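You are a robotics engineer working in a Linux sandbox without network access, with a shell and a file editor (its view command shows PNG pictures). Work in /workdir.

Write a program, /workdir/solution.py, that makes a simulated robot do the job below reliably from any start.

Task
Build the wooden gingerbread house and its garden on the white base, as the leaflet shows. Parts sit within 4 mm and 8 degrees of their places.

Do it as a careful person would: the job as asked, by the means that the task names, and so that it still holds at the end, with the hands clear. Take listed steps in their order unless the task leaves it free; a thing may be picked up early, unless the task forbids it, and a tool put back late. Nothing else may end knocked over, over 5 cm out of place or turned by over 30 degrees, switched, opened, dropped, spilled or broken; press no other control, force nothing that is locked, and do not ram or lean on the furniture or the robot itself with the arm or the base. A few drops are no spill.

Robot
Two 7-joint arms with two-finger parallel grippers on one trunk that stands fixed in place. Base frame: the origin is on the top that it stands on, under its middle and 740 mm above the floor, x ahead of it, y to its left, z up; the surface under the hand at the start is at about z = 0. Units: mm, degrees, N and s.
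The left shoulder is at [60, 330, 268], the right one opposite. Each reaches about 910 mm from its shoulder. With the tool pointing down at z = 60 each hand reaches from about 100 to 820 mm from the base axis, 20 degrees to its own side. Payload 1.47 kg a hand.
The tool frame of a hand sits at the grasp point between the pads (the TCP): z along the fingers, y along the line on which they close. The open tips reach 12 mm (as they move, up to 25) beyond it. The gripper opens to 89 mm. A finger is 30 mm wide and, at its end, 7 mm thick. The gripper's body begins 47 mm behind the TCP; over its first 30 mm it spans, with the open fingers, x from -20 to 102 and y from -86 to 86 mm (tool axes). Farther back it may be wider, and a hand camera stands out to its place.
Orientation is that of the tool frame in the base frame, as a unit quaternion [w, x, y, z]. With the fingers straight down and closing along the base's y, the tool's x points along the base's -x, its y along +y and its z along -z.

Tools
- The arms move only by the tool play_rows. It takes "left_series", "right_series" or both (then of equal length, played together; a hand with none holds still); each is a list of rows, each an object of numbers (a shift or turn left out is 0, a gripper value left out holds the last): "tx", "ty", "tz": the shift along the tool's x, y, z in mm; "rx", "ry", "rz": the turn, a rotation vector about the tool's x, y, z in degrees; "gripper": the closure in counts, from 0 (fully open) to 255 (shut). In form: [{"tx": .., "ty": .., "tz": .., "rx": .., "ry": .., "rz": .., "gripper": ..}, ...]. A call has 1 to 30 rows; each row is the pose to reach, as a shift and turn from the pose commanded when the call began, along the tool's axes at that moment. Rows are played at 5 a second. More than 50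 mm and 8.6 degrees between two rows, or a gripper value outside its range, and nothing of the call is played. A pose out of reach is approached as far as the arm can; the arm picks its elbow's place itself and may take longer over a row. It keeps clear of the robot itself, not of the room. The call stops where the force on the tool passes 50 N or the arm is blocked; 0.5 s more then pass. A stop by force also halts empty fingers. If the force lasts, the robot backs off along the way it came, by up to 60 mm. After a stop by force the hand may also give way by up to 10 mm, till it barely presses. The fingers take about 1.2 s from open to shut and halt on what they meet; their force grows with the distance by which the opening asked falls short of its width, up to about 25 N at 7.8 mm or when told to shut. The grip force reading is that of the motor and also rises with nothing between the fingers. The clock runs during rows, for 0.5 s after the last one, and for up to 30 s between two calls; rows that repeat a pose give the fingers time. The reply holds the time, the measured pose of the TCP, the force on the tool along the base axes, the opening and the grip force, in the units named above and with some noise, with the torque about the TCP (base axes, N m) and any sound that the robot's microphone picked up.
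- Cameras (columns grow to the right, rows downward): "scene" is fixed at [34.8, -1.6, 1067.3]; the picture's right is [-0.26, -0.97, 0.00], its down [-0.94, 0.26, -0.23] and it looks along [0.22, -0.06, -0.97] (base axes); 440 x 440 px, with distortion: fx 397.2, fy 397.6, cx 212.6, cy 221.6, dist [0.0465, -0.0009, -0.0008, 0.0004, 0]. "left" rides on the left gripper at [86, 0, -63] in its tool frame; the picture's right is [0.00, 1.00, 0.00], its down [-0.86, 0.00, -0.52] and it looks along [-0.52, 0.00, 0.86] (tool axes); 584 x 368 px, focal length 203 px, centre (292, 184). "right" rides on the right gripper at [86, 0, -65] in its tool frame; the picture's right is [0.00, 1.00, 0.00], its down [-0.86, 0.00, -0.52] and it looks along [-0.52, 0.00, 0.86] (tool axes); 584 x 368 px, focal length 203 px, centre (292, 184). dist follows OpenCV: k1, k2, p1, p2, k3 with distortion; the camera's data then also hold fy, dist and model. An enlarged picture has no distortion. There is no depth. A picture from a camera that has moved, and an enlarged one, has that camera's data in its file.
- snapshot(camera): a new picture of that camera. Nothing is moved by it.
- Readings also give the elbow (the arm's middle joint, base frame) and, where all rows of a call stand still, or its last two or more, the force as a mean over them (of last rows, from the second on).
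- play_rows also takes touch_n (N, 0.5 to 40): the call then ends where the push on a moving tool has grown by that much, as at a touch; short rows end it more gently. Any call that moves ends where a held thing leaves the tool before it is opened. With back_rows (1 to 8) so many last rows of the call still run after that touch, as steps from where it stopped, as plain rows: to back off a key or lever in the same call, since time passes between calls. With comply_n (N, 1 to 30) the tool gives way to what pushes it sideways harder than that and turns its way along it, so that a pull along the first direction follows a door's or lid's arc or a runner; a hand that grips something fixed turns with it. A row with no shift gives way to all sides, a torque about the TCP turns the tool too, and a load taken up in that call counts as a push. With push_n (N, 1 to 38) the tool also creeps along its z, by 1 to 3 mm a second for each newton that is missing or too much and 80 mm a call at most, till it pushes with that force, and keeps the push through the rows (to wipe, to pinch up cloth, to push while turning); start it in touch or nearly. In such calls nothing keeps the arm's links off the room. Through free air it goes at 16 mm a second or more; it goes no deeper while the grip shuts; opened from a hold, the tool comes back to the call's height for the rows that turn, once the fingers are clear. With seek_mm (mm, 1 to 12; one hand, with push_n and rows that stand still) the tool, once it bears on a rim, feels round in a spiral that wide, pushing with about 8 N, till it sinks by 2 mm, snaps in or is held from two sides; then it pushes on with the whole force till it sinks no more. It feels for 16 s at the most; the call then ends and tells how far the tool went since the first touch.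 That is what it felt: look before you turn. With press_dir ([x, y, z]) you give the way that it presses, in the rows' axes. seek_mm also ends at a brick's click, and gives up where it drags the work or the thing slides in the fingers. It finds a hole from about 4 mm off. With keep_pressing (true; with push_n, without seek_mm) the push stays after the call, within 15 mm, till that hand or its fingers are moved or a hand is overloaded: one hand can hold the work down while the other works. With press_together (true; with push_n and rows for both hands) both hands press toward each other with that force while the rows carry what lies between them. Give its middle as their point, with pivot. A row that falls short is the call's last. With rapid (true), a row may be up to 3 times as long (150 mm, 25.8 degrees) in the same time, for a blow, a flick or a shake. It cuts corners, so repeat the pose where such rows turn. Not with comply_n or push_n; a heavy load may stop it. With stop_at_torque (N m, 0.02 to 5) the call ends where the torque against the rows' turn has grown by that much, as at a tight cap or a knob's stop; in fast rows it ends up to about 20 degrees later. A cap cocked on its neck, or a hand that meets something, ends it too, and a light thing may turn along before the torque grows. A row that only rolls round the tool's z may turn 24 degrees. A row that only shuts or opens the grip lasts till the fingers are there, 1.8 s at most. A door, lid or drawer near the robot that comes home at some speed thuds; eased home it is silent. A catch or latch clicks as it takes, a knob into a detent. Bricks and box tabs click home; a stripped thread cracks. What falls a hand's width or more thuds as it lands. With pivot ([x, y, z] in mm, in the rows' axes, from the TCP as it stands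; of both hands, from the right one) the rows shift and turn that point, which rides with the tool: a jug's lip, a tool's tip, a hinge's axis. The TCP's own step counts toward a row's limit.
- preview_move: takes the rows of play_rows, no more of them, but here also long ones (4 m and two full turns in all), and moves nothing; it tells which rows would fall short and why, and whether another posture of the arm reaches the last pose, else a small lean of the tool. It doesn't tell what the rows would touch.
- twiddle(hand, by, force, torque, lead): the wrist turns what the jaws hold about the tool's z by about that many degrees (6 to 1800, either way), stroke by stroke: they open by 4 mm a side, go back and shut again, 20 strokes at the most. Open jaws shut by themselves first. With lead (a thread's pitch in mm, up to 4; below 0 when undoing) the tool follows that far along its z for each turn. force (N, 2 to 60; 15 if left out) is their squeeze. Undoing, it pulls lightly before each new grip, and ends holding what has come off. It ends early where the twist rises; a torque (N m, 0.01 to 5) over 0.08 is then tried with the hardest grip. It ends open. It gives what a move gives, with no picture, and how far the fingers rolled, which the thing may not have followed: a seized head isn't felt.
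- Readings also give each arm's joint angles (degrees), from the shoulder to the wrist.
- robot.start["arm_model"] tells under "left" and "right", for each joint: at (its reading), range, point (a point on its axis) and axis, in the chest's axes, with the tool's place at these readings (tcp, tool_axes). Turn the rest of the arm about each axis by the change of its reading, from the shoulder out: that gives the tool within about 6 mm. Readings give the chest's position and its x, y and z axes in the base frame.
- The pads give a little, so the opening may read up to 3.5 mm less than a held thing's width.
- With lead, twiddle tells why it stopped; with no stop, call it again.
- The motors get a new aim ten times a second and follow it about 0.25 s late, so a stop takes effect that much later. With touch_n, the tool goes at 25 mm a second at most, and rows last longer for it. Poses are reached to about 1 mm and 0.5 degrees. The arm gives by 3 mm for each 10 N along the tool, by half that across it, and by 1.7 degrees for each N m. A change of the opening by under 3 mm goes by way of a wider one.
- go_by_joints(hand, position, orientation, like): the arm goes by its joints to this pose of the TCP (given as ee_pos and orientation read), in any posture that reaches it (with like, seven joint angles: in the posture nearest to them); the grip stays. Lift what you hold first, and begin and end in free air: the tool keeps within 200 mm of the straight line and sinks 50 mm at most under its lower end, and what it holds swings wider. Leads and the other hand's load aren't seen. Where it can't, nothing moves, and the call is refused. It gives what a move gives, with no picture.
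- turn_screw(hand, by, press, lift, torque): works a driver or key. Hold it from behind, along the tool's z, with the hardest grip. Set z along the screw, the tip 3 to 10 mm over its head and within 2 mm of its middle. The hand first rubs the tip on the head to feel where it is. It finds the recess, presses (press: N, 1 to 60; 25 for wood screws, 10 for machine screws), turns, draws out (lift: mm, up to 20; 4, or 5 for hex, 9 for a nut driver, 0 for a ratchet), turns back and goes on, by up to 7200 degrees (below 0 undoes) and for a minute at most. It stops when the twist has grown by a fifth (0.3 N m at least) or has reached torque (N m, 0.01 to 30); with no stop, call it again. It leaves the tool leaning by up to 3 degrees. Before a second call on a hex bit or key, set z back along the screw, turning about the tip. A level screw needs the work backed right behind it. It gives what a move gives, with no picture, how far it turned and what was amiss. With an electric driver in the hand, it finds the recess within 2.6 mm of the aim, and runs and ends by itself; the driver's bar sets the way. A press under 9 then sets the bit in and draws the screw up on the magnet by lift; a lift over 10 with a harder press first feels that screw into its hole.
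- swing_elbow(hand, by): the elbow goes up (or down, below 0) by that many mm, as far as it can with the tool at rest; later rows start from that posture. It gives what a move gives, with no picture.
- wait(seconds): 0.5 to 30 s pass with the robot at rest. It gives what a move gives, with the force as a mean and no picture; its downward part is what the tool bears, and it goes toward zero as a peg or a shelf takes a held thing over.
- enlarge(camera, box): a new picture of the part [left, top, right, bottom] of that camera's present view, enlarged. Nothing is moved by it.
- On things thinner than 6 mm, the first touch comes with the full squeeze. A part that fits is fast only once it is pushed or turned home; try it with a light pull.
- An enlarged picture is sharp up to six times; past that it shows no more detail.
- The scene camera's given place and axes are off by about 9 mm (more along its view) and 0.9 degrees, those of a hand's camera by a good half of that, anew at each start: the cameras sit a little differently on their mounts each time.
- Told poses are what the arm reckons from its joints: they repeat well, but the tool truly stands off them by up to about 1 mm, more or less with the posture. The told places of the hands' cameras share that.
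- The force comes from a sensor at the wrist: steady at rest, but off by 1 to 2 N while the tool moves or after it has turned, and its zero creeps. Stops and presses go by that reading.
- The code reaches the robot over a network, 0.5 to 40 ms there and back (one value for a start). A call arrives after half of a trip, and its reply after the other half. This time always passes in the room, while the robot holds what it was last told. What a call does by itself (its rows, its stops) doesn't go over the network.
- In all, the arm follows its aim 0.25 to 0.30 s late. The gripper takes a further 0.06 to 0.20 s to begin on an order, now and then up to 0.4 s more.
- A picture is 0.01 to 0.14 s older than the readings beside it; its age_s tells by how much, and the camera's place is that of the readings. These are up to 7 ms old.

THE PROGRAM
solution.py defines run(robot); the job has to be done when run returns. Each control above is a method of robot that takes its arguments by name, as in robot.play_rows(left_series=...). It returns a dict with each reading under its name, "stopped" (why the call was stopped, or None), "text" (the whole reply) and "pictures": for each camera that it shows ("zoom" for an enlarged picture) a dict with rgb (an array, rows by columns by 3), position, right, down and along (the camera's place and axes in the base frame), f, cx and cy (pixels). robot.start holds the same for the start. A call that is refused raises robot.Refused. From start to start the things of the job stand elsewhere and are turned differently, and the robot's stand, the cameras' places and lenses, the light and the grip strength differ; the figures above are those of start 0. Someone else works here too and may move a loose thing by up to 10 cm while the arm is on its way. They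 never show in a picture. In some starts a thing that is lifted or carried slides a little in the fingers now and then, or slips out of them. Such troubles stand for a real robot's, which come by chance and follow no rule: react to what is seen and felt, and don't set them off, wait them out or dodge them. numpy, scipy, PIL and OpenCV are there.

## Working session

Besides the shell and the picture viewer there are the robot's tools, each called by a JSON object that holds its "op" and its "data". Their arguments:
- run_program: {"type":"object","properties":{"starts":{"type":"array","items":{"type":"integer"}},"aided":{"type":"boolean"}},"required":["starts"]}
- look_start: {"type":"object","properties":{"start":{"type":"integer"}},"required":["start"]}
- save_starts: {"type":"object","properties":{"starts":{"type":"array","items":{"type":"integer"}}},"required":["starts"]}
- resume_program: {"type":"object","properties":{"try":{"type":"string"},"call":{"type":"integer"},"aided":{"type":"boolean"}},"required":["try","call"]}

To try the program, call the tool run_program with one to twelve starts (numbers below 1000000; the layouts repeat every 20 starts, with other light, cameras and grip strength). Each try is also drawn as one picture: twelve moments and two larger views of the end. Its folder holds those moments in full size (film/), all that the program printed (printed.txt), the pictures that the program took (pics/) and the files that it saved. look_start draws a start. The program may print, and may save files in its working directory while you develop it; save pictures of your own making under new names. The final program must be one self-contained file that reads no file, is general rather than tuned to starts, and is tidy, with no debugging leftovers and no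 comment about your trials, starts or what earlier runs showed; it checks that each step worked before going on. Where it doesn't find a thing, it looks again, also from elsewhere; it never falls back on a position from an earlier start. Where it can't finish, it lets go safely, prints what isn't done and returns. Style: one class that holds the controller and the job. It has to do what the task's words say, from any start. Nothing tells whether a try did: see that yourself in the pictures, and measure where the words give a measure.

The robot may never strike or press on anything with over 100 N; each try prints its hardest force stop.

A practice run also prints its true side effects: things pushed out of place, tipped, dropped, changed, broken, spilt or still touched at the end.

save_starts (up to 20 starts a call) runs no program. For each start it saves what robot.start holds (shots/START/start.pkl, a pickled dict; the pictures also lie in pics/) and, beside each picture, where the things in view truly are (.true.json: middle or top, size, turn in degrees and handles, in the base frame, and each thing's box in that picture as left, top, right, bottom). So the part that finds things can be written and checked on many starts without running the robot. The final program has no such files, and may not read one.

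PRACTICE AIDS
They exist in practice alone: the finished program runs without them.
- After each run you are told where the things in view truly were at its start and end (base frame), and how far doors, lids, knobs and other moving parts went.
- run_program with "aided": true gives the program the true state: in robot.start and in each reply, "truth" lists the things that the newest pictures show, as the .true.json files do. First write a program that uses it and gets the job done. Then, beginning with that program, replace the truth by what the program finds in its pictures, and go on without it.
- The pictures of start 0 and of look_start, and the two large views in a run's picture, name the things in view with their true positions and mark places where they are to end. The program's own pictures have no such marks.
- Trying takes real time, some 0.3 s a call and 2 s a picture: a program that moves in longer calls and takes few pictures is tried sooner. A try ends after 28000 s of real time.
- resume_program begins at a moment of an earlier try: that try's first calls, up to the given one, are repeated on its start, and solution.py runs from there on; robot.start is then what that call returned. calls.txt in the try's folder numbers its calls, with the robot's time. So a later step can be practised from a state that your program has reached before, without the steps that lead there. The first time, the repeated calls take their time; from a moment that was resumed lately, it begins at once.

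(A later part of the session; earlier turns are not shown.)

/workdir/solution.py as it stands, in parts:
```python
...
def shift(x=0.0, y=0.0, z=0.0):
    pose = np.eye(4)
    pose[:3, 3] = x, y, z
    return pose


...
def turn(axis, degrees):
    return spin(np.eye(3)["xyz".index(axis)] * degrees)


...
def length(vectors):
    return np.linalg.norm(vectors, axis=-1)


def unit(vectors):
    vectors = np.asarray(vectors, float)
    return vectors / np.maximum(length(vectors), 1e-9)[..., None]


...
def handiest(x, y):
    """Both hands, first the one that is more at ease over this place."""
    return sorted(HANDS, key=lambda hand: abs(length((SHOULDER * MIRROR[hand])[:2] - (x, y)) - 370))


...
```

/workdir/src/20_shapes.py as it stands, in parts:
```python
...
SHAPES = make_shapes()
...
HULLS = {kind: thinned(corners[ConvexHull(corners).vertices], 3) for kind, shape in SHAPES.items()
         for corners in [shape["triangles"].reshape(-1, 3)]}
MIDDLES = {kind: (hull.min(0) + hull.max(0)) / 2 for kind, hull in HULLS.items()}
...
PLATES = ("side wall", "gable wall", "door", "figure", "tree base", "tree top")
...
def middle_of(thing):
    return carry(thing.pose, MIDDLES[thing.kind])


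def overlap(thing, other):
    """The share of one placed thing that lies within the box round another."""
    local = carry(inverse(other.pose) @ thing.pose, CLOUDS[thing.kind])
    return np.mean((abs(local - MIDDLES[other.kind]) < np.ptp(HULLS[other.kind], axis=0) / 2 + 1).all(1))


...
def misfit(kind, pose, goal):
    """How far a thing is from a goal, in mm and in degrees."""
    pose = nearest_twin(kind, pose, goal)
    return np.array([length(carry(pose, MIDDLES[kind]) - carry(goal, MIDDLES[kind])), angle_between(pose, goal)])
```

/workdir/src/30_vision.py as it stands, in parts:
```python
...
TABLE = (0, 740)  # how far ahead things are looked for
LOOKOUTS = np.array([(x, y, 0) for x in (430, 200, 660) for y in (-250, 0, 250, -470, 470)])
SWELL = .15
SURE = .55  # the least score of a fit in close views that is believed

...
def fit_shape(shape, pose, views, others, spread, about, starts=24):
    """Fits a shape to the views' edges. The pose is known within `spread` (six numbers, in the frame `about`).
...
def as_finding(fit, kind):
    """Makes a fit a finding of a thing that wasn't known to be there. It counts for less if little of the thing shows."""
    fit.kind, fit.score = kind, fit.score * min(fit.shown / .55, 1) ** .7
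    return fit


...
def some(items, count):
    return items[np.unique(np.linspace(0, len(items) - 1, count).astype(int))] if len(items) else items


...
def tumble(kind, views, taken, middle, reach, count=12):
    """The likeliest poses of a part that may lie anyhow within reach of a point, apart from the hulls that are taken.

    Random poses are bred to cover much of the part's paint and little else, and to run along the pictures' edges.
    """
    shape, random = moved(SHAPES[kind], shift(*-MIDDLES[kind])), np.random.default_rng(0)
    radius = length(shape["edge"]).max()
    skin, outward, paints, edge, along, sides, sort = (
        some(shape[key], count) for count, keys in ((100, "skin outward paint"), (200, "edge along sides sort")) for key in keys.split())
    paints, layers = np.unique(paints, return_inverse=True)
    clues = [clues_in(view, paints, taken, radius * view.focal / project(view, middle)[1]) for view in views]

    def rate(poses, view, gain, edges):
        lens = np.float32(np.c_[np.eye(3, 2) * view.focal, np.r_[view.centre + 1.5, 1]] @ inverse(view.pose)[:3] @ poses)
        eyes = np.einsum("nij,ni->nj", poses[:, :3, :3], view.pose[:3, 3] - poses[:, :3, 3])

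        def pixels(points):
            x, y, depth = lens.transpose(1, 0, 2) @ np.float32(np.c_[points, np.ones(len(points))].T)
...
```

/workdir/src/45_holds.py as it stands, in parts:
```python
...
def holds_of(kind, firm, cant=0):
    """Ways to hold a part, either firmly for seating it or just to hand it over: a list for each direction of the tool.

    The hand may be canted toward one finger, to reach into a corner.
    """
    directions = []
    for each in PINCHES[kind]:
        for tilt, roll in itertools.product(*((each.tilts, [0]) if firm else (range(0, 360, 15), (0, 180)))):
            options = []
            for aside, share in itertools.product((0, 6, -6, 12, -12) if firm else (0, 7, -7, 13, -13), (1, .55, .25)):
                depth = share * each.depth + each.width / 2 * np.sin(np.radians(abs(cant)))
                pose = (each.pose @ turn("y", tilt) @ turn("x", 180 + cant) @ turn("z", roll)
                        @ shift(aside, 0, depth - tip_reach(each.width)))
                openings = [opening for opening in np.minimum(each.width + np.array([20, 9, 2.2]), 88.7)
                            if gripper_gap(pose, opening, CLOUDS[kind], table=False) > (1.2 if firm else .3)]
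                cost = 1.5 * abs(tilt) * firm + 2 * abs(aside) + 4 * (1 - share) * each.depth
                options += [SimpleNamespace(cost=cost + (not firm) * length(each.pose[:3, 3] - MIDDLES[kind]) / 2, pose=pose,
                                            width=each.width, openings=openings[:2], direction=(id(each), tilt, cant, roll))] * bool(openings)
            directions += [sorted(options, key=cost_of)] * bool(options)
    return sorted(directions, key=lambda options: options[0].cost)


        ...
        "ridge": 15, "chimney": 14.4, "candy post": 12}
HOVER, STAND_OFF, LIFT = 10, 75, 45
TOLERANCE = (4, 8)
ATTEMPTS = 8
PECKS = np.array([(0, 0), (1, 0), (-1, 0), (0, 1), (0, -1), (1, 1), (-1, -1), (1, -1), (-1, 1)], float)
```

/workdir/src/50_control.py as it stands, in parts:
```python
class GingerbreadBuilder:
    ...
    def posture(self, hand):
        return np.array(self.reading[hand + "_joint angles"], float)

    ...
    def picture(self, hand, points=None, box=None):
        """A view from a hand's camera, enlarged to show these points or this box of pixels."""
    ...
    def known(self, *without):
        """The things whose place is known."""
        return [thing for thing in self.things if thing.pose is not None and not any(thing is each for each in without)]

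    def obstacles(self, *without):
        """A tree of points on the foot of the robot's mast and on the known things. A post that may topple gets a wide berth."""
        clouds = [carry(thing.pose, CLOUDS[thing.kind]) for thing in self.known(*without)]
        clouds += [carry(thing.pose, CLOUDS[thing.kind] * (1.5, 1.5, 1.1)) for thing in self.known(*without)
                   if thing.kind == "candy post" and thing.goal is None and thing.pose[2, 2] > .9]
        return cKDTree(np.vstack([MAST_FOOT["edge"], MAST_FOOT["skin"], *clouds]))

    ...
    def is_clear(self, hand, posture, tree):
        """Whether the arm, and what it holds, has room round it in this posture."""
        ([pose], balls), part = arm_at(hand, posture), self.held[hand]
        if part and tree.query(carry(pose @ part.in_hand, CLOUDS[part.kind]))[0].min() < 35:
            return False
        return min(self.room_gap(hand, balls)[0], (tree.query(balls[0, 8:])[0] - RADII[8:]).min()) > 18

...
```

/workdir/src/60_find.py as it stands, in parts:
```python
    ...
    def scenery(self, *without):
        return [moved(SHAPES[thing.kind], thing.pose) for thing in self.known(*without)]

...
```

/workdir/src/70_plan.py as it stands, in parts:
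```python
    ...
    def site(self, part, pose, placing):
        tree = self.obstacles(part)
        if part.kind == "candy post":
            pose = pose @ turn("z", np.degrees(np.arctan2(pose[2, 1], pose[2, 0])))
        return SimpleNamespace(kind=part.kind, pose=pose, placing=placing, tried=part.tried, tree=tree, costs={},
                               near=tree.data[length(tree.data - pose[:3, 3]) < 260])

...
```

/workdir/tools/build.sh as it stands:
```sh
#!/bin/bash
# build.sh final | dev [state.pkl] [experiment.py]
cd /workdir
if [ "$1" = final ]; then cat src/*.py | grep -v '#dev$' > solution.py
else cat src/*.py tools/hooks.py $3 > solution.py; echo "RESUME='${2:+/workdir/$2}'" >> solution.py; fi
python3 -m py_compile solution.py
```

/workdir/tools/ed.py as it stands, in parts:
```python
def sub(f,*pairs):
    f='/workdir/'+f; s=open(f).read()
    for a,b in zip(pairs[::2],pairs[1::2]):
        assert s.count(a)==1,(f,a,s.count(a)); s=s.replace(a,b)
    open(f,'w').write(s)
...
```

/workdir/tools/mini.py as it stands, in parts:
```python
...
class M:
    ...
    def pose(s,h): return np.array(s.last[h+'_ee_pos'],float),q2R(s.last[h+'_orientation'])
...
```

```bash
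cd /workdir && awk 'length($0)>130 && $0 !~ /#dev$/ {print FILENAME": "$0}' src/*.py; grep -n -B3 -A2 "^# -----\|^class \|^def run" solution.py | cut -c1-70
```

```text
src/20_shapes.py: SYMMETRIES["chimney"] = [turn("z", angle) @ flip for flip in (np.eye(4), shift(z=32) @ turn("x", 180)) for angle in range(0, 360, 90)]
src/30_vision.py:         some(shape[key], count) for count, keys in ((100, "skin outward paint"), (200, "edge along sides sort")) for key in keys.split())
src/30_vision.py:             return picture[np.clip(places.imag, 0, view.size[1] + 1).astype(int), np.clip(places.real, 0, view.size[0] + 1).astype(int)]
src/30_vision.py:             maps.append((view, np.pad(gain, [(1, 1), (1, 1), (0, 0)]), np.pad(np.complex64(edges / np.maximum(abs(edges), 1)), 1)))
src/45_holds.py:                                             width=each.width, openings=openings[:2], direction=(id(each), tilt, cant, roll))] * bool(openings)
src/50_control.py:                        postures[:, 3] - 150, np.minimum(22 - postures[:, 5], 30), 45 - gap_between(balls * MIRROR[hand], RADII, SWEEP, 125)]
src/60_find.py:             as_finding(fit, kind).score *= all(overlap(fit, thing) < .5 for thing in self.known() if thing.kind in (kind, "base", *PLATES))
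src/60_find.py:         self.things.append(SimpleNamespace(kind=kind, pose=pose, last_place=None, in_hand=None, goal=None, tried=[], least_score=SURE))
src/60_find.py:                                    for told, seen, weight in sightings] + [guess / (4, 4, 6, .4, .4, .4, 99, 99, .7, .15, .15, 99)])
src/60_find.py:         """Finds one of the large things in these views, or else in new ones. A doubtful fit is taken only if no better one turns up."""
src/60_find.py:         fit = max((fit_shape(SHAPES["tray"], pose, views, self.scenery(), (8, 8, 1, .2, .2, 2), pose) for pose in seeds), key=score_of)
src/70_plan.py:             if (max(giver_cost, cost) < 200 and self.is_clear(giver, giving, site.tree) and self.is_clear(taker, taking, site.tree)
src/70_plan.py:         return [(spot, way) for spot in sorted(spots, key=lambda spot: -unit(spot - middle_of(self.base)) @ way)[:4] if length(way) > 10]
src/70_plan.py:                 yield from ((hand, tool, way) for hand in handiest(*spot[:2]) if self.choose_posture(hand, poses, site.tree)[0] < 700)
src/80_job.py:         falling, gripped = tool @ shift(z=12) @ turn("y", np.degrees(np.arctan2(-tool[2, 0], -tool[2, 2]))), tool @ part.as_gripped
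src/80_job.py:         best = max(fits, key=lambda fit: fit.score - np.minimum(misfit(part.kind, fit.pose, gripped) * (.015, .035), (.06, .28)).sum())
src/80_job.py:         for rolled in sorted((posture + np.eye(7)[6] * roll for roll in (-75, 75)), key=lambda each: length(each - self.posture(hand))):
src/80_job.py:             self.move(hand, *[self.aim[hand]] * 5, shift(*way) @ self.aim[hand], pace=4, push_n=force, press_dir=(-tool[2, :3]).tolist())
src/80_job.py:         room = np.minimum(self.obstacles(part).query(spots + (0, 0, 10))[0], length(HULLS[part.kind] - MIDDLES[part.kind]).max() + 25)
src/80_job.py:         plan = min(plans, key=lambda each: (each.part.last_place is None, each.cost), default=None)  # a fallen part may lie on its twin
15-from scipy.spatial.transform import Rotation
16-
17-
18:# ---------------------------------------------------------------- 
19-
20-def shift(x=0.0, y=0.0, z=0.0):
--
82-    return shift(*pose[:2, 3]) @ turn("z", np.degrees(np.arctan2(po
83-
84-
85:# ---------------------------------------------------------------- 
86-
87-WHITE, GINGER, CHOCOLATE, RED, GREEN, YELLOW, WOOD, SHADED_WHITE = 
--
322-    return np.array([length(carry(pose, MIDDLES[kind]) - carry(goa
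323-
324-
325:# ----------------------------------------------------------------
326-
327-TABLE = (0, 740)  # how far ahead things are looked for
--
675-    return found
676-
677-
678:# ----------------------------------------------------------------
679-
680-HANDS = ("left", "right")
--
796-    return float(functools.reduce(np.maximum, outside).min(initial
797-
798-
799:# ----------------------------------------------------------------
800-
801-def pinch(x, z, width, depth, y=0, heading=0, slope=0, tilts=()):
--
878-PECKS = np.array([(0, 0), (1, 0), (-1, 0), (0, 1), (0, -1), (1, 1)
879-
880-
881:class GingerbreadBuilder:
882-    """Drives the two arms and their cameras, and builds the house
883-
--
1797-            print(f"The hands couldn't be withdrawn: {trouble}")
1798-
1799-
1800:def run(robot):
1801-    GingerbreadBuilder(robot).build()
```

```bash
cd /workdir && cat > /tmp/e.py <<'E'
exec(open('/workdir/tools/ed.py').read())
sub('src/20_shapes.py','''shift(z=32) @ turn("x", 180)) for angle in range(0, 360, 90)]''','''shift(z=32) @ turn("x", 180))
                         for angle in range(0, 360, 90)]''')
sub('src/30_vision.py','''    skin, outward, paints, edge, along, sides, sort = (
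        some(shape[key], count) for count, keys in ((100, "skin outward paint"), (200, "edge along sides sort")) for key in keys.split())
''','''    skin, outward, paints = (some(shape[key], 100) for key in ("skin", "outward", "paint"))
    edge, along, sides, sort = (some(shape[key], 200) for key in ("edge", "along", "sides", "sort"))
''','''            return picture[np.clip(places.imag, 0, view.size[1] + 1).astype(int), np.clip(places.real, 0, view.size[0] + 1).astype(int)]
''','''            return picture[np.clip(places.imag, 0, view.size[1] + 1).astype(int),
                           np.clip(places.real, 0, view.size[0] + 1).astype(int)]
''','''            maps.append((view, np.pad(gain, [(1, 1), (1, 1), (0, 0)]), np.pad(np.complex64(edges / np.maximum(abs(edges), 1)), 1)))
''','''            edges = np.complex64(edges / np.maximum(abs(edges), 1))
            maps.append((view, np.pad(gain, [(1, 1), (1, 1), (0, 0)]), np.pad(edges, 1)))
''','SWELL = .15\n','SWELL = .15  # by how many mm an outline may seem wider than it is\n',
'LOOKOUTS = np.array([(x, y, 0) for x in (430, 200, 660) for y in (-250, 0, 250, -470, 470)])','LOOKOUTS = np.array([(x, y, 0) for x in (430, 200, 660) for y in (-250, 0, 250, -470, 470)])  # a grid over the table')
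sub('src/45_holds.py','''                cost = 1.5 * abs(tilt) * firm + 2 * abs(aside) + 4 * (1 - share) * each.depth
                options += [SimpleNamespace(cost=cost + (not firm) * length(each.pose[:3, 3] - MIDDLES[kind]) / 2, pose=pose,
                                            width=each.width, openings=openings[:2], direction=(id(each), tilt, cant, roll))] * bool(openings)
            directions += [sorted(options, key=cost_of)] * bool(options)
''','''                cost = (2 * abs(aside) + 4 * (1 - share) * each.depth
                        + (1.5 * abs(tilt) if firm else length(each.pose[:3, 3] - MIDDLES[kind]) / 2))
                if openings:
                    options.append(SimpleNamespace(cost=cost, pose=pose, width=each.width, openings=openings[:2],
                                                   direction=(id(each), tilt, cant, roll)))
            if options:
                directions.append(sorted(options, key=cost_of))
''','''HOVER, STAND_OFF, LIFT = 10, 75, 45
TOLERANCE = (4, 8)
ATTEMPTS = 8
PECKS = np.array([(0, 0), (1, 0), (-1, 0), (0, 1), (0, -1), (1, 1), (-1, -1), (1, -1), (-1, 1)], float)
''','''HOVER, STAND_OFF, LIFT = 10, 75, 45
TOLERANCE = (4, 8)  # mm and degrees
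ATTEMPTS = 8  # for each step
PECKS = np.array([(0, 0), (1, 0), (-1, 0), (0, 1), (0, -1), (1, 1), (-1, -1), (1, -1), (-1, 1)], float)  # round a seat
''')
sub('src/50_control.py','''np.minimum(22 - postures[:, 5], 30), 45 - gap_between''','''np.minimum(22 - postures[:, 5], 30),
                       45 - gap_between''')
sub('src/60_find.py','''            as_finding(fit, kind).score *= all(overlap(fit, thing) < .5 for thing in self.known() if thing.kind in (kind, "base", *PLATES))
''','''            fit = as_finding(fit, kind)
            fit.score *= all(overlap(fit, thing) < .5 for thing in self.known() if thing.kind in (kind, "base", *PLATES))
''','''        self.things.append(SimpleNamespace(kind=kind, pose=pose, last_place=None, in_hand=None, goal=None, tried=[], least_score=SURE))
''','''        self.things.append(SimpleNamespace(kind=kind, pose=pose, last_place=None, in_hand=None, as_gripped=None, goal=None,
                                           tried=[], least_score=SURE))
''','''in sightings] + [guess /''','''in sightings]
                                  + [guess /''',
'''or else in new ones. A doubtful fit is taken only if no better one turns up."""
        fits = []
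        for index, views''','''or else in new ones. A doubtful fit is the last choice."""
        fits = []
        for index, views''',
'''        fit = max((fit_shape(SHAPES["tray"], pose, views, self.scenery(), (8, 8, 1, .2, .2, 2), pose) for pose in seeds), key=score_of)
''','''        fits = [fit_shape(SHAPES["tray"], pose, views, self.scenery(), (8, 8, 1, .2, .2, 2), pose) for pose in seeds]
        fit = max(fits, key=score_of)
''')
sub('src/70_plan.py','''            if (max(giver_cost, cost) < 200 and self.is_clear(giver, giving, site.tree) and self.is_clear(taker, taking, site.tree)
''','''            if (max(giver_cost, cost) < 200
                    and self.is_clear(giver, giving, site.tree) and self.is_clear(taker, taking, site.tree)
''','''        return [(spot, way) for spot in sorted(spots, key=lambda spot: -unit(spot - middle_of(self.base)) @ way)[:4] if length(way) > 10]
''','''        spots = sorted(spots, key=lambda spot: -unit(spot - middle_of(self.base)) @ way)
        return [(spot, way) for spot in spots[:4] if length(way) > 10]
''','''                yield from ((hand, tool, way) for hand in handiest(*spot[:2]) if self''','''                yield from ((hand, tool, way) for hand in handiest(*spot[:2])
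                            if self''')
sub('src/80_job.py','''        falling, gripped = tool @ shift(z=12) @ turn("y", np.degrees(np.arctan2(-tool[2, 0], -tool[2, 2]))), tool @ part.as_gripped
''','''        falling = tool @ shift(z=12) @ turn("y", np.degrees(np.arctan2(-tool[2, 0], -tool[2, 2])))
        gripped = tool @ part.as_gripped
''','''        best = max(fits, key=lambda fit: fit.score - np.minimum(misfit(part.kind, fit.pose, gripped) * (.015, .035), (.06, .28)).sum())
''','''        handicaps = [np.minimum(misfit(part.kind, fit.pose, gripped) * (.015, .035), (.06, .28)).sum() for fit in fits]
        best = fits[np.argmax(np.subtract([fit.score for fit in fits], handicaps))]
''','''        for rolled in sorted((posture + np.eye(7)[6] * roll for roll in (-75, 75)), key=lambda each: length(each - self.posture(hand))):
''','''        sideways = [posture + np.eye(7)[6] * roll for roll in (-75, 75)]
        for rolled in sorted(sideways, key=lambda each: length(each - self.posture(hand))):
''','''shift(*way) @ self.aim[hand], pace=4, push_n=force, press_dir''','''shift(*way) @ self.aim[hand], pace=4, push_n=force,
                      press_dir''','''        room = np.minimum(self.obstacles(part).query(spots + (0, 0, 10))[0], length(HULLS[part.kind] - MIDDLES[part.kind]).max() + 25)
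''','''        radius = length(HULLS[part.kind] - MIDDLES[part.kind]).max()
        room = np.minimum(self.obstacles(part).query(spots + (0, 0, 10))[0], radius + 25)
''','''        plan = min(plans, key=lambda each: (each.part.last_place is None, each.cost), default=None)  # a fallen part may lie on its twin
''','''        # A part that has fallen comes first, as it may lie on its twin.
        plan = min(plans, key=lambda each: (each.part.last_place is None, each.cost), default=None)
''')
E
python3 /tmp/e.py; tools/build.sh final; awk 'length($0)>130' solution.py; cp solution.py data/final_035.py; grep -n "LOG\|SHOW\|SAVE\|KEEP\|STATE\|traceback" solution.py
```

```text
(no output)
```

{"op": "run_program", "data": {"starts": [141,143,145,146,149,151,152,153,155,156,158,150]}}

```text
start 141: the program ran to its end; ended at 872 s after 598 calls; force stops 0; side effects: none; picture: runs/035_start141/film.png
truly, at the start (base frame, mm): snow base middle [295.0, -77.0, 11.0], turned 0.0 degrees; side wall middle [313.0, 234.0, 54.0], turned -90.0 degrees; side wall middle [245.0, 234.0, 54.0], turned -90.0 degrees; gable wall middle [449.0, 235.0, 72.0], turned -90.0 degrees; gable wall middle [381.0, 235.0, 72.0], turned -90.0 degrees; roof panel middle [282.0, -290.0, 33.0], turned -92.0 degrees; roof panel middle [496.0, -435.0, 22.0], turned 63.0 degrees; icing ridge middle [167.0, -455.0, 25.0], turned 98.0 degrees; chimney middle [337.0, -459.0, 26.0], turned 13.0 degrees; toy door middle [246.0, 97.0, 42.0], turned -90.0 degrees; tree base middle [382.0, 98.0, 43.0], turned -90.0 degrees; tree top middle [450.0, 98.0, 51.0], turned -90.0 degrees; cookie figure middle [314.0, 97.0, 50.0], turned -90.0 degrees; candy post middle [443.0, -202.0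, 8.0], turned 9.0 degrees; candy post middle [291.0, -504.0, 30.0], turned -74.0 degrees; wall board middle [347.0, 183.0, 11.0], turned -90.0 degrees
truly, at the end (base frame, mm): snow base middle [295.0, -77.0, 11.0], turned 0.0 degrees; side wall middle [302.0, -51.0, 54.0], turned -90.0 degrees; side wall middle [210.0, -51.0, 54.0], turned 90.0 degrees; gable wall middle [257.0, -7.0, 84.0], turned 180.0 degrees; gable wall middle [256.0, -95.0, 84.0], turned 180.0 degrees; roof panel middle [210.0, -50.0, 124.0], turned 180.0 degrees; roof panel middle [303.0, -52.0, 124.0], turned 180.0 degrees; icing ridge middle [256.0, -51.0, 158.0], turned 180.0 degrees; chimney middle [257.0, -52.0, 177.0], turned -1.0 degrees; toy door middle [256.0, -108.0, 42.0], turned 180.0 degrees; tree base middle [381.0, -27.0, 43.0], turned 0.0 degrees; tree top middle [381.0, -27.0, 63.0], turned -89.0 degrees; cookie figure middle [373.0, -135.0, 50.0], turned 0.0 degrees; candy post middle [303.0, -151.0, 40.0], turned 94.0 degrees; candy post middle [207.0, -150.0, 40.0], turned -91.0 degrees; wall board middle [348.0, 182.0, 11.0], turned -90.0 degrees
The house and its garden are built.

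start 143: the program ran to its end; ended at 922 s after 637 calls; force stops 0; side effects: none; picture: runs/035_start143/film.png
truly, at the start (base frame, mm): snow base middle [333.0, 22.0, 11.0], turned -89.0 degrees; side wall middle [332.0, 369.0, 54.0], turned -89.0 degrees; side wall middle [264.0, 369.0, 54.0], turned -89.0 degrees; gable wall middle [468.0, 371.0, 72.0], turned -89.0 degrees; gable wall middle [400.0, 370.0, 72.0], turned -89.0 degrees; roof panel middle [156.0, -181.0, 13.0], turned 9.0 degrees; roof panel middle [425.0, -192.0, 33.0], turned -90.0 degrees; icing ridge middle [322.0, -369.0, 29.0], turned 9.0 degrees; chimney middle [425.0, -313.0, 26.0], turned 143.0 degrees; toy door middle [266.0, 232.0, 42.0], turned -89.0 degrees; tree base middle [402.0, 233.0, 43.0], turned -89.0 degrees; tree top middle [470.0, 234.0, 51.0], turned -89.0 degrees; cookie figure middle [334.0, 232.0, 50.0], turned -89.0 degrees; candy post middle [524.0, -240.0, 30.0], turned -24.0 degrees; candy post middle [465.0, -269.0, 40.0], turned -22.0 degrees; gingerbread house leaflet middle [630.0, 30.0, 133.0], turned -90.0 degrees
truly, at the end (base frame, mm): snow base middle [334.0, 22.0, 11.0], turned -89.0 degrees; side wall middle [357.0, 108.0, 54.0], turned -179.0 degrees; side wall middle [359.0, 16.0, 54.0], turned -179.0 degrees; gable wall middle [313.0, 61.0, 84.0], turned -89.0 degrees; gable wall middle [402.0, 63.0, 84.0], turned 91.0 degrees; roof panel middle [360.0, 16.0, 124.0], turned 91.0 degrees; roof panel middle [357.0, 109.0, 124.0], turned -89.0 degrees; icing ridge middle [358.0, 62.0, 158.0], turned 91.0 degrees; chimney middle [358.0, 63.0, 177.0], turned 91.0 degrees; toy door middle [301.0, 61.0, 42.0],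 turned 92.0 degrees; tree base middle [386.0, -63.0, 43.0], turned 91.0 degrees; tree top middle [386.0, -63.0, 63.0], turned 1.0 degrees; cookie figure middle [277.0, -58.0, 50.0], turned 91.0 degrees; candy post middle [260.0, 12.0, 40.0], turned 68.0 degrees; candy post middle [258.0, 108.0, 40.0], turned -157.0 degrees; wall board middle [367.0, 318.0, 11.0], turned -89.0 degrees
The house and its garden are built.

start 145: the program ran to its end; ended at 850 s after 607 calls; force stops 0; side effects: none; picture: runs/035_start145/film.png
truly, at the start (base frame, mm): snow base middle [313.0, 64.0, 11.0], turned 2.0 degrees; side wall middle [321.0, 372.0, 54.0], turned -90.0 degrees; side wall middle [253.0, 372.0, 54.0], turned -90.0 degrees; gable wall middle [457.0, 372.0, 72.0], turned -90.0 degrees; gable wall middle [389.0, 372.0, 72.0], turned -90.0 degrees; roof panel middle [132.0, -168.0, 18.0], turned -106.0 degrees; roof panel middle [408.0, -185.0, 33.0], turned -83.0 degrees; icing ridge middle [335.0, -352.0, 29.0], turned -14.0 degrees; chimney middle [447.0, -306.0, 26.0], turned 103.0 degrees; toy door middle [253.0, 235.0, 42.0], turned -90.0 degrees; tree base middle [389.0, 235.0, 43.0], turned -90.0 degrees; tree top middle [457.0, 235.0, 51.0], turned -90.0 degrees; cookie figure middle [321.0, 235.0, 50.0], turned -90.0 degrees; candy post middle [406.0, -108.0, 30.0], turned -151.0 degrees; candy post middle [278.0, -75.0, 30.0], turned 86.0 degrees; gingerbread house leaflet middle [629.0, 22.0, 133.0], turned -89.0 degrees
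truly, at the end (base frame, mm): snow base middle [313.0, 64.0, 11.0], turned 2.0 degrees; side wall middle [227.0, 86.0, 54.0], turned -88.0 degrees; side wall middle [319.0, 89.0, 54.0], turned -88.0 degrees; gable wall middle [272.0, 131.0, 84.0], turned -178.0 degrees; gable wall middle [274.0, 43.0, 84.0], turned -178.0 degrees; roof panel middle [320.0, 88.0, 124.0], turned -178.0 degrees; roof panel middle [226.0, 86.0, 124.0], turned 2.0 degrees; icing ridge middle [273.0, 87.0, 158.0], turned 2.0 degrees; chimney middle [273.0, 87.0, 177.0], turned 91.0 degrees; toy door middle [274.0, 31.0, 42.0], turned -177.0 degrees; tree base middle [398.0, 116.0, 43.0], turned 2.0 degrees; tree top middle [398.0, 116.0, 63.0], turned 92.0 degrees; cookie figure middle [393.0, 8.0, 50.0], turned -178.0 degrees; candy post middle [324.0, -10.0, 40.0], turned -177.0 degrees; candy post middle [227.0, -12.0, 40.0], turned 80.0 degrees; wall board middle [355.0, 320.0, 11.0], turned -90.0 degrees
The house and its garden are built.

start 146: the program ran to its end; ended at 865 s after 602 calls; force stops 0; side effects: none; picture: runs/035_start146/film.png
truly, at the start (base frame, mm): snow base middle [336.0, 26.0, 11.0], turned -89.0 degrees; side wall middle [328.0, 365.0, 54.0], turned -86.0 degrees; side wall middle [260.0, 360.0, 54.0], turned -86.0 degrees; gable wall middle [463.0, 376.0, 72.0], turned -86.0 degrees; gable wall middle [396.0, 370.0, 72.0], turned -86.0 degrees; roof panel middle [190.0, -215.0, 20.0], turned -59.0 degrees; roof panel middle [421.0, -208.0, 33.0], turned -88.0 degrees; icing ridge middle [500.0, -396.0, 27.0], turned -159.0 degrees; chimney middle [285.0, -447.0, 16.0], turned 88.0 degrees; toy door middle [271.0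, 223.0, 42.0], turned -86.0 degrees; tree base middle [406.0, 234.0, 43.0], turned -86.0 degrees; tree top middle [474.0, 239.0, 51.0], turned -86.0 degrees; cookie figure middle [339.0, 228.0, 50.0], turned -86.0 degrees; candy post middle [183.0, -68.0, 30.0], turned 119.0 degrees; candy post middle [343.0, -306.0, 40.0], turned -165.0 degrees; gingerbread house leaflet middle [630.0, 30.0, 133.0], turned -90.0 degrees
truly, at the end (base frame, mm): snow base middle [336.0, 26.0, 11.0], turned -89.0 degrees; side wall middle [360.0, 112.0, 54.0], turned -179.0 degrees; side wall middle [361.0, 20.0, 54.0], turned -179.0 degrees; gable wall middle [317.0, 66.0, 84.0], turned -90.0 degrees; gable wall middle [405.0, 67.0, 84.0], turned 90.0 degrees; roof panel middle [361.0, 19.0, 124.0], turned -90.0 degrees; roof panel middle [360.0, 113.0, 124.0], turned -90.0 degrees; icing ridge middle [361.0, 66.0, 158.0], turned -90.0 degrees; chimney middle [361.0, 67.0, 177.0], turned -90.0 degrees; toy door middle [304.0, 66.0, 42.0], turned 91.0 degrees; tree base middle [387.0, -60.0, 43.0], turned 91.0 degrees; tree top middle [388.0, -60.0, 63.0], turned 1.0 degrees; cookie figure middle [279.0, -52.0, 50.0], turned 90.0 degrees; candy post middle [262.0, 17.0, 40.0], turned 24.0 degrees; candy post middle [261.0, 113.0, 40.0], turned -27.0 degrees; wall board middle [366.0, 316.0, 11.0], turned -86.0 degrees
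The house and its garden are built.

start 149: the program ran to its end; ended at 782 s after 500 calls; force stops 0; side effects: house chimney is still touched; picture: runs/035_start149/film.png
truly, at the start (base frame, mm): snow base middle [355.0, 130.0, 11.0], turned -90.0 degrees; side wall middle [323.0, 454.0, 54.0], turned -89.0 degrees; side wall middle [255.0, 454.0, 54.0], turned -89.0 degrees; gable wall middle [459.0, 456.0, 72.0], turned -89.0 degrees; gable wall middle [391.0, 455.0, 72.0], turned -89.0 degrees; roof panel middle [180.0, -149.0, 19.0], turned -21.0 degrees; roof panel middle [425.0, -92.0, 33.0], turned -90.0 degrees; icing ridge middle [400.0, -185.0, 29.0], turned -90.0 degrees; chimney middle [183.0, -275.0, 11.0], turned 58.0 degrees; toy door middle [257.0, 317.0, 42.0], turned -89.0 degrees; tree base middle [393.0, 318.0, 43.0], turned -89.0 degrees; tree top middle [461.0, 319.0, 51.0], turned -89.0 degrees; cookie figure middle [325.0, 318.0, 50.0], turned -89.0 degrees; candy post middle [207.0, 70.0, 30.0], turned 100.0 degrees; candy post middle [244.0, -316.0, 30.0], turned 104.0 degrees; gingerbread house leaflet middle [627.0, 144.0, 133.0], turned -91.0 degrees
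truly, at the end (base frame, mm): snow base middle [355.0, 130.0, 11.0], turned -90.0 degrees; side wall middle [380.0, 216.0, 54.0], turned -180.0 degrees; side wall middle [380.0, 124.0, 54.0], turned -180.0 degrees; gable wall middle [337.0, 170.0, 84.0], turned -90.0 degrees; gable wall middle [425.0, 171.0, 84.0], turned 90.0 degrees; roof panel middle [381.0, 124.0, 124.0], turned 90.0 degrees; roof panel middle [381.0, 217.0, 124.0], turned -90.0 degrees; icing ridge middle [382.0, 170.0, 158.0], turned -90.0 degrees; chimney middle [397.0, -169.0, 229.0], turned 117.0 degrees; toy door middle [324.0, 170.0, 42.0], turned 90.0 degrees; tree base middle [393.0, 318.0, 43.0], turned -89.0 degrees; tree top middle [461.0, 319.0, 51.0], turned -89.0 degrees; cookie figure middle [325.0, 318.0, 50.0], turned -89.0 degrees; candy post middle [207.0, 70.0, 30.0], turned 100.0 degrees; candy post middle [185.0, -319.0, 8.0], turned -155.0 degrees; roof board middle [355.0, -160.0, 11.0], turned -90.0 degrees
Trouble: the hand met something on its way to the chimney
Trouble: the hand met something on its way to the chimney
Trouble: the hand met something on its way to the chimney
Trouble: the hand met something on its way to the chimney
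Trouble: the chimney is stuck
Trouble: there is no free way for the right arm
Trouble: there is no free way for the right arm
Trouble: there is no free way for the right arm
The hands couldn't be withdrawn: there is no free way for the right arm
Not done: chimney, tree base, tree top, candy post, candy post, figure

start 151: the program ran to its end; ended at 812 s after 583 calls; force stops 0; side effects: none; picture: runs/035_start151/film.png
truly, at the start (base frame, mm): snow base middle [328.0, 39.0, 11.0], turned -91.0 degrees; side wall middle [330.0, 368.0, 54.0], turned -90.0 degrees; side wall middle [262.0, 367.0, 54.0], turned -90.0 degrees; gable wall middle [466.0, 369.0, 72.0], turned -90.0 degrees; gable wall middle [398.0, 368.0, 72.0], turned -90.0 degrees; roof panel middle [285.0, -192.0, 33.0], turned -90.0 degrees; roof panel middle [425.0, -192.0, 33.0], turned -90.0 degrees; icing ridge middle [411.0, -334.0, 29.0], turned -2.0 degrees; chimney middle [488.0, -314.0, 26.0], turned -173.0 degrees; toy door middle [263.0, 230.0, 42.0], turned -90.0 degrees; tree base middle [399.0, 231.0, 43.0], turned -90.0 degrees; tree top middle [467.0, 232.0, 51.0], turned -90.0 degrees; cookie figure middle [331.0, 231.0, 50.0], turned -90.0 degrees; candy post middle [207.0, -288.0, 30.0], turned -172.0 degrees; candy post middle [191.0, -121.0, 30.0], turned 19.0 degrees; gingerbread house leaflet middle [621.0, 16.0, 133.0], turned -89.0 degrees
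truly, at the end (base frame, mm): snow base middle [328.0, 39.0, 11.0], turned -91.0 degrees; side wall middle [355.0, 124.0, 54.0], turned 179.0 degrees; side wall middle [353.0, 32.0, 54.0], turned 179.0 degrees; gable wall middle [310.0, 79.0, 84.0], turned -91.0 degrees; gable wall middle [398.0, 78.0, 84.0], turned 89.0 degrees; roof panel middle [353.0, 32.0, 124.0], turned -91.0 degrees; roof panel middle [354.0, 125.0, 124.0], turned -91.0 degrees; icing ridge middle [355.0, 78.0, 158.0], turned 89.0 degrees; chimney middle [354.0, 79.0, 177.0], turned -90.0 degrees; toy door middle [297.0, 79.0, 42.0], turned 90.0 degrees; tree base middle [377.0, -48.0, 43.0], turned 89.0 degrees; tree top middle [378.0, -49.0, 63.0], turned -1.0 degrees; cookie figure middle [269.0, -39.0, 50.0], turned 90.0 degrees; candy post middle [255.0, 128.0, 40.0], turned -21.0 degrees; candy post middle [254.0, 31.0, 40.0], turned -91.0 degrees; wall board middle [364.0, 316.0, 11.0], turned -90.0 degrees
The house and its garden are built.

start 152: the program ran to its end; ended at 843 s after 600 calls; force stops 0; side effects: none; picture: runs/035_start152/film.png
truly, at the start (base frame, mm): snow base middle [363.0, -63.0, 11.0], turned -92.0 degrees; side wall middle [321.0, 272.0, 54.0], turned -90.0 degrees; side wall middle [253.0, 272.0, 54.0], turned -90.0 degrees; gable wall middle [457.0, 272.0, 72.0], turned -90.0 degrees; gable wall middle [389.0, 272.0, 72.0], turned -90.0 degrees; roof panel middle [285.0, -292.0, 33.0], turned -90.0 degrees; roof panel middle [425.0, -292.0, 33.0], turned -90.0 degrees; icing ridge middle [168.0, -491.0, 23.0], turned -32.0 degrees; chimney middle [447.0, -521.0, 11.0], turned -3.0 degrees; toy door middle [253.0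, 135.0, 42.0], turned -90.0 degrees; tree base middle [389.0, 135.0, 43.0], turned -90.0 degrees; tree top middle [457.0, 135.0, 51.0], turned -90.0 degrees; cookie figure middle [321.0, 135.0, 50.0], turned -90.0 degrees; candy post middle [203.0, -165.0, 30.0], turned 111.0 degrees; candy post middle [191.0, -389.0, 30.0], turned 60.0 degrees; gingerbread house leaflet middle [624.0, -103.0, 133.0], turned -92.0 degrees
truly, at the end (base frame, mm): snow base middle [363.0, -63.0, 11.0], turned -92.0 degrees; side wall middle [388.0, -70.0, 54.0], turned 178.0 degrees; side wall middle [390.0, 22.0, 54.0], turned 178.0 degrees; gable wall middle [433.0, -25.0, 84.0], turned 89.0 degrees; gable wall middle [345.0, -23.0, 84.0], turned -91.0 degrees; roof panel middle [390.0, 23.0, 124.0], turned -91.0 degrees; roof panel middle [388.0, -71.0, 124.0], turned -91.0 degrees; icing ridge middle [389.0, -24.0, 158.0], turned 89.0 degrees; chimney middle [389.0, -23.0, 177.0], turned 179.0 degrees; toy door middle [332.0, -22.0, 42.0], turned 88.0 degrees; tree base middle [411.0, -150.0, 43.0], turned 88.0 degrees; tree top middle [411.0, -151.0, 63.0], turned 178.0 degrees; cookie figure middle [303.0, -139.0, 50.0], turned -91.0 degrees; candy post middle [289.0, -69.0, 40.0], turned -86.0 degrees; candy post middle [291.0, 27.0, 40.0], turned -139.0 degrees; wall board middle [355.0, 220.0, 11.0], turned -90.0 degrees
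Trouble: the ridge isn't where it was
The house and its garden are built.

start 153: the program ran to its end; ended at 1024 s after 705 calls; force stops 0; side effects: none; picture: runs/035_start153/film.png
truly, at the start (base frame, mm): snow base middle [273.0, -87.0, 11.0], turned -167.0 degrees; side wall middle [272.0, 247.0, 54.0], turned -88.0 degrees; side wall middle [204.0, 244.0, 54.0], turned -88.0 degrees; gable wall middle [408.0, 252.0, 72.0], turned -88.0 degrees; gable wall middle [340.0, 249.0, 72.0], turned -88.0 degrees; roof panel middle [235.0, -292.0, 33.0], turned -90.0 degrees; roof panel middle [375.0, -292.0, 33.0], turned -90.0 degrees; icing ridge middle [260.0, -525.0, 19.0], turned 83.0 degrees; toy door middle [209.0, 107.0, 42.0], turned -88.0 degrees; tree base middle [344.0, 112.0, 43.0], turned -88.0 degrees; tree top middle [412.0, 115.0, 51.0], turned -88.0 degrees; cookie figure middle [276.0, 110.0, 50.0], turned -88.0 degrees; candy post middle [323.0, -455.0, 40.0], turned 107.0 degrees; candy post middle [150.0, -499.0, 30.0], turned 107.0 degrees; gingerbread house leaflet middle [578.0, -92.0, 133.0], turned -89.0 degrees; roof board middle [305.0, -360.0, 11.0], turned -90.0 degrees
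truly, at the end (base frame, mm): snow base middle [273.0, -87.0, 11.0], turned -167.0 degrees; side wall middle [273.0, -113.0, 54.0], turned -77.0 degrees; side wall middle [363.0, -92.0, 54.0], turned -77.0 degrees; gable wall middle [309.0, -59.0, 84.0], turned -167.0 degrees; gable wall middle [328.0, -145.0, 84.0], turned -167.0 degrees; roof panel middle [273.0, -113.0, 124.0], turned 13.0 degrees; roof panel middle [364.0, -91.0, 124.0], turned 13.0 degrees; icing ridge middle [318.0, -101.0, 158.0], turned -167.0 degrees; chimney middle [318.0, -101.0, 177.0], turned 103.0 degrees; toy door middle [305.0, -47.0, 42.0], turned 13.0 degrees; tree base middle [200.0, -154.0, 43.0], turned 13.0 degrees; tree top middle [201.0, -154.0, 63.0], turned -77.0 degrees; cookie figure middle [185.0, -48.0, 50.0], turned 13.0 degrees; candy post middle [342.0, 4.0, 40.0], turned -171.0 degrees; candy post middle [249.0, -17.0, 40.0], turned -66.0 degrees; wall board middle [307.0, 196.0, 11.0], turned -88.0 degrees
Trouble: the ridge isn't where it was
Trouble: the hand met something on its way to the chimney
The house and its garden are built.

start 155: the program ran to its end; ended at 856 s after 586 calls; force stops 0; side effects: none; picture: runs/035_start155/film.png
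truly, at the start (base frame, mm): snow base middle [304.0, -69.0, 11.0], turned -16.0 degrees; side wall middle [269.0, 274.0, 54.0], turned -88.0 degrees; side wall middle [201.0, 271.0, 54.0], turned -88.0 degrees; gable wall middle [405.0, 279.0, 72.0], turned -88.0 degrees; gable wall middle [337.0, 277.0, 72.0], turned -88.0 degrees; roof panel middle [242.0, -310.0, 33.0], turned -89.0 degrees; roof panel middle [382.0, -306.0, 33.0], turned -89.0 degrees; icing ridge middle [354.0, -530.0, 23.0], turned 84.0 degrees; chimney middle [196.0, -498.0, 26.0], turned 48.0 degrees; toy door middle [207.0, 134.0, 42.0], turned -88.0 degrees; tree base middle [343.0, 140.0, 43.0], turned -88.0 degrees; tree top middle [410.0, 143.0, 51.0], turned -88.0 degrees; cookie figure middle [275.0, 137.0, 50.0], turned -88.0 degrees; candy post middle [113.0, -79.0, 30.0], turned 156.0 degrees; gingerbread house leaflet middle [580.0, -112.0, 133.0], turned -89.0 degrees; wall board middle [305.0, 223.0, 11.0], turned -88.0 degrees
truly, at the end (base frame, mm): snow base middle [304.0, -69.0, 11.0], turned -16.0 degrees; side wall middle [317.0, -47.0, 54.0], turned -106.0 degrees; side wall middle [228.0, -22.0, 54.0], turned 74.0 degrees; gable wall middle [285.0, 8.0, 84.0], turned 164.0 degrees; gable wall middle [261.0, -77.0, 84.0], turned 164.0 degrees; roof panel middle [318.0, -47.0, 124.0], turned -16.0 degrees; roof panel middle [228.0, -21.0, 124.0], turned -16.0 degrees; icing ridge middle [273.0, -35.0, 158.0], turned 164.0 degrees; chimney middle [272.0, -35.0, 177.0], turned 164.0 degrees; toy door middle [257.0, -88.0, 42.0], turned 165.0 degrees; tree base middle [401.0, -44.0, 43.0], turned 164.0 degrees; tree top middle [400.0, -45.0, 63.0], turned -105.0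 degrees; cookie figure middle [364.0, -146.0, 50.0], turned 164.0 degrees; candy post middle [292.0, -142.0, 40.0], turned 103.0 degrees; candy post middle [200.0, -116.0, 40.0], turned 83.0 degrees; wall board middle [305.0, 223.0, 11.0], turned -88.0 degrees
The house and its garden are built.

start 156: the program ran to its end; ended at 1014 s after 718 calls; force stops 0; side effects: none; picture: runs/035_start156/film.png
truly, at the start (base frame, mm): snow base middle [266.0, 75.0, 11.0], turned -94.0 degrees; side wall middle [279.0, 416.0, 54.0], turned -94.0 degrees; side wall middle [211.0, 420.0, 54.0], turned -94.0 degrees; gable wall middle [415.0, 407.0, 72.0], turned -94.0 degrees; gable wall middle [347.0, 411.0, 72.0], turned -94.0 degrees; roof panel middle [106.0, -175.0, 18.0], turned -24.0 degrees; roof panel middle [375.0, -142.0, 33.0], turned -90.0 degrees; icing ridge middle [350.0, -234.0, 29.0], turned -90.0 degrees; chimney middle [328.0, -370.0, 11.0], turned -173.0 degrees; toy door middle [203.0, 283.0, 42.0], turned -94.0 degrees; tree base middle [338.0, 275.0, 43.0], turned -94.0 degrees; tree top middle [406.0, 270.0, 51.0], turned -94.0 degrees; cookie figure middle [270.0, 279.0, 50.0], turned -94.0 degrees; candy post middle [257.0, -187.0, 40.0], turned 74.0 degrees; candy post middle [254.0, -281.0, 40.0], turned 70.0 degrees; gingerbread house leaflet middle [580.0, 80.0, 133.0], turned -90.0 degrees
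truly, at the end (base frame, mm): snow base middle [266.0, 75.0, 11.0], turned -94.0 degrees; side wall middle [297.0, 158.0, 54.0], turned 176.0 degrees; side wall middle [291.0, 67.0, 54.0], turned 176.0 degrees; gable wall middle [339.0, 109.0, 84.0], turned 86.0 degrees; gable wall middle [250.0, 116.0, 84.0], turned -94.0 degrees; roof panel middle [292.0, 66.0, 124.0], turned -94.0 degrees; roof panel middle [298.0, 159.0, 124.0], turned -94.0 degrees; icing ridge middle [296.0, 112.0, 158.0], turned -94.0 degrees; chimney middle [296.0, 113.0, 177.0], turned 176.0 degrees; toy door middle [237.0, 117.0, 42.0], turned 86.0 degrees; tree base middle [311.0, -15.0, 43.0], turned 86.0 degrees; tree top middle [311.0, -15.0, 63.0], turned -4.0 degrees; cookie figure middle [202.0, 0.0, 50.0], turned 86.0 degrees; candy post middle [192.0, 72.0, 40.0], turned -165.0 degrees; candy post middle [198.0, 168.0, 40.0], turned -87.0 degrees; wall board middle [310.0, 362.0, 11.0], turned -94.0 degrees
Trouble: the tree base doesn't go in
The house and its garden are built.

start 158: the program ran to its end; ended at 877 s after 607 calls; force stops 0; side effects: none; picture: runs/035_start158/film.png
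truly, at the start (base frame, mm): snow base middle [265.0, 15.0, 11.0], turned 174.0 degrees; side wall middle [323.0, 349.0, 54.0], turned -85.0 degrees; side wall middle [255.0, 343.0, 54.0], turned -85.0 degrees; gable wall middle [459.0, 362.0, 72.0], turned -85.0 degrees; gable wall middle [391.0, 356.0, 72.0], turned -85.0 degrees; roof panel middle [288.0, -195.0, 33.0], turned -89.0 degrees; roof panel middle [500.0, -340.0, 23.0], turned 158.0 degrees; icing ridge middle [314.0, -355.0, 29.0], turned -3.0 degrees; chimney middle [513.0, -236.0, 16.0], turned 176.0 degrees; toy door middle [268.0, 207.0, 42.0], turned -85.0 degrees; tree base middle [404.0, 219.0, 43.0], turned -85.0 degrees; tree top middle [471.0, 226.0, 51.0], turned -85.0 degrees; cookie figure middle [336.0, 213.0, 50.0], turned -85.0 degrees; candy post middle [378.0, -127.0, 15.0], turned -66.0 degrees; candy post middle [187.0, -335.0, 30.0], turned 19.0 degrees; wall board middle [362.0, 301.0, 11.0], turned -85.0 degrees
truly, at the end (base frame, mm): snow base middle [265.0, 15.0, 11.0], turned 174.0 degrees; side wall middle [348.0, -19.0, 54.0], turned -96.0 degrees; side wall middle [257.0, -10.0, 54.0], turned 84.0 degrees; gable wall middle [298.0, -59.0, 84.0], turned -6.0 degrees; gable wall middle [307.0, 29.0, 84.0], turned 174.0 degrees; roof panel middle [256.0, -11.0, 124.0], turned 174.0 degrees; roof panel middle [349.0, -20.0, 124.0], turned 174.0 degrees; icing ridge middle [303.0, -15.0, 158.0], turned -6.0 degrees; chimney middle [302.0, -15.0, 177.0], turned 174.0 degrees; toy door middle [308.0, 42.0, 42.0], turned -5.0 degrees; tree base middle [174.0, -27.0, 43.0], turned 175.0 degrees; tree top middle [174.0, -27.0, 63.0], turned -96.0 degrees; cookie figure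 middle [193.0, 80.0, 50.0], turned -6.0 degrees; candy post middle [265.0, 89.0, 40.0], turned -90.0 degrees; candy post middle [360.0, 79.0, 40.0], turned 44.0 degrees; wall board middle [362.0, 301.0, 11.0], turned -85.0 degrees
The house and its garden are built.

start 150: the program ran to its end; ended at 426 s after 244 calls; force stops 0; side effects: none; picture: runs/035_start150/film.png
truly, at the start (base frame, mm): snow base middle [207.0, -48.0, 11.0], turned 3.0 degrees; side wall middle [325.0, 258.0, 54.0], turned -89.0 degrees; side wall middle [257.0, 257.0, 54.0], turned -89.0 degrees; gable wall middle [461.0, 261.0, 72.0], turned -89.0 degrees; gable wall middle [393.0, 260.0, 72.0], turned -89.0 degrees; roof panel middle [285.0, -292.0, 33.0], turned -90.0 degrees; roof panel middle [440.0, -124.0, 13.0], turned -62.0 degrees; icing ridge middle [490.0, -376.0, 23.0], turned 0.0 degrees; chimney middle [325.0, -521.0, 11.0], turned -10.0 degrees; toy door middle [260.0, 120.0, 42.0], turned -89.0 degrees; tree base middle [396.0, 123.0, 43.0], turned -89.0 degrees; tree top middle [464.0, 124.0, 51.0], turned -89.0 degrees; cookie figure middle [328.0, 121.0, 50.0], turned -89.0 degrees; candy post middle [291.0, -423.0, 40.0], turned 149.0 degrees; candy post middle [167.0, -279.0, 30.0], turned 148.0 degrees; wall board middle [360.0, 207.0, 11.0], turned -89.0 degrees
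truly, at the end (base frame, mm): snow base middle [207.0, -48.0, 11.0], turned 3.0 degrees; side wall middle [211.0, -22.0, 54.0], turned -87.0 degrees; side wall middle [163.0, -28.0, 26.0], turned 93.0 degrees; gable wall middle [461.0, 261.0, 72.0], turned -89.0 degrees; gable wall middle [393.0, 260.0, 72.0], turned -89.0 degrees; roof panel middle [285.0, -292.0, 33.0], turned -90.0 degrees; roof panel middle [440.0, -124.0, 13.0], turned -62.0 degrees; icing ridge middle [490.0, -376.0, 23.0], turned 0.0 degrees; chimney middle [325.0, -521.0, 11.0], turned -10.0 degrees; toy door middle [260.0, 120.0, 42.0], turned -89.0 degrees; tree base middle [396.0, 123.0, 43.0], turned -89.0 degrees; tree top middle [464.0, 124.0, 51.0], turned -89.0 degrees; cookie figure middle [328.0, 121.0, 50.0], turned -89.0 degrees; candy post middle [291.0, -423.0, 40.0], turned 149.0 degrees; candy post middle [167.0, -279.0, 30.0], turned 148.0 degrees
Trouble: the side wall slipped out of the fingers
Trouble: there is no free way for the right arm
Trouble: there is no free way for the right arm
Trouble: there is no free way for the right arm
Trouble: there is no free way for the right arm
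Trouble: there is no free way for the right arm
Trouble: there is no free way for the right arm
Trouble: there is no free way for the right arm
The hands couldn't be withdrawn: there is no free way for the left arm
Not done: side wall, gable wall, gable wall, door, roof panel, roof panel, ridge, chimney, tree base, tree top, candy post, candy post, figure
```

```bash
cd /workdir; tools/build.sh dev; tail -n 60 runs/035_start150/calls.txt | tr '\n' ';'
```

```text
155 252.0 s wait;156 252.0 s enlarge;157 252.8 s play_rows;158 254.2 s play_rows;159 257.5 s play_rows;160 259.0 s play_rows;161 260.1 s wait;162 261.6 s play_rows;163 262.5 s play_rows;164 263.5 s wait;165 263.6 s enlarge;166 267.3 s go_by_joints;167 269.4 s go_by_joints;168 274.4 s go_by_joints;169 275.7 s go_by_joints;170 277.4 s go_by_joints;171 279.3 s play_rows;172 282.5 s go_by_joints;173 285.4 s go_by_joints;174 287.4 s go_by_joints;175 288.4 s wait;176 288.5 s snapshot;177 288.5 s enlarge;178 288.5 s enlarge;179 288.6 s enlarge;180 288.6 s enlarge;181 296.6 s go_by_joints;182 300.3 s go_by_joints;183 301.3 s wait;184 301.3 s enlarge;185 306.0 s go_by_joints;186 307.0 s wait;187 307.0 s enlarge;188 316.3 s go_by_joints;189 317.3 s wait;190 317.4 s snapshot;191 317.4 s enlarge;192 317.4 s enlarge;193 317.5 s enlarge;194 317.5 s enlarge;195 324.6 s go_by_joints;196 325.6 s wait;197 325.7 s enlarge;198 328.9 s go_by_joints;199 329.9 s wait;200 330.0 s enlarge;201 356.6 s play_rows;202 359.8 s go_by_joints;203 363.6 s go_by_joints;204 367.2 s go_by_joints;205 370.2 s play_rows;206 374.6 s play_rows;207 379.0 s play_rows;208 383.7 s play_rows;209 388.6 s play_rows;210 393.5 s play_rows;211 397.5 s play_rows;212 403.2 s play_rows;213 412.7 s play_rows;214 421.6 s play_rows;
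```

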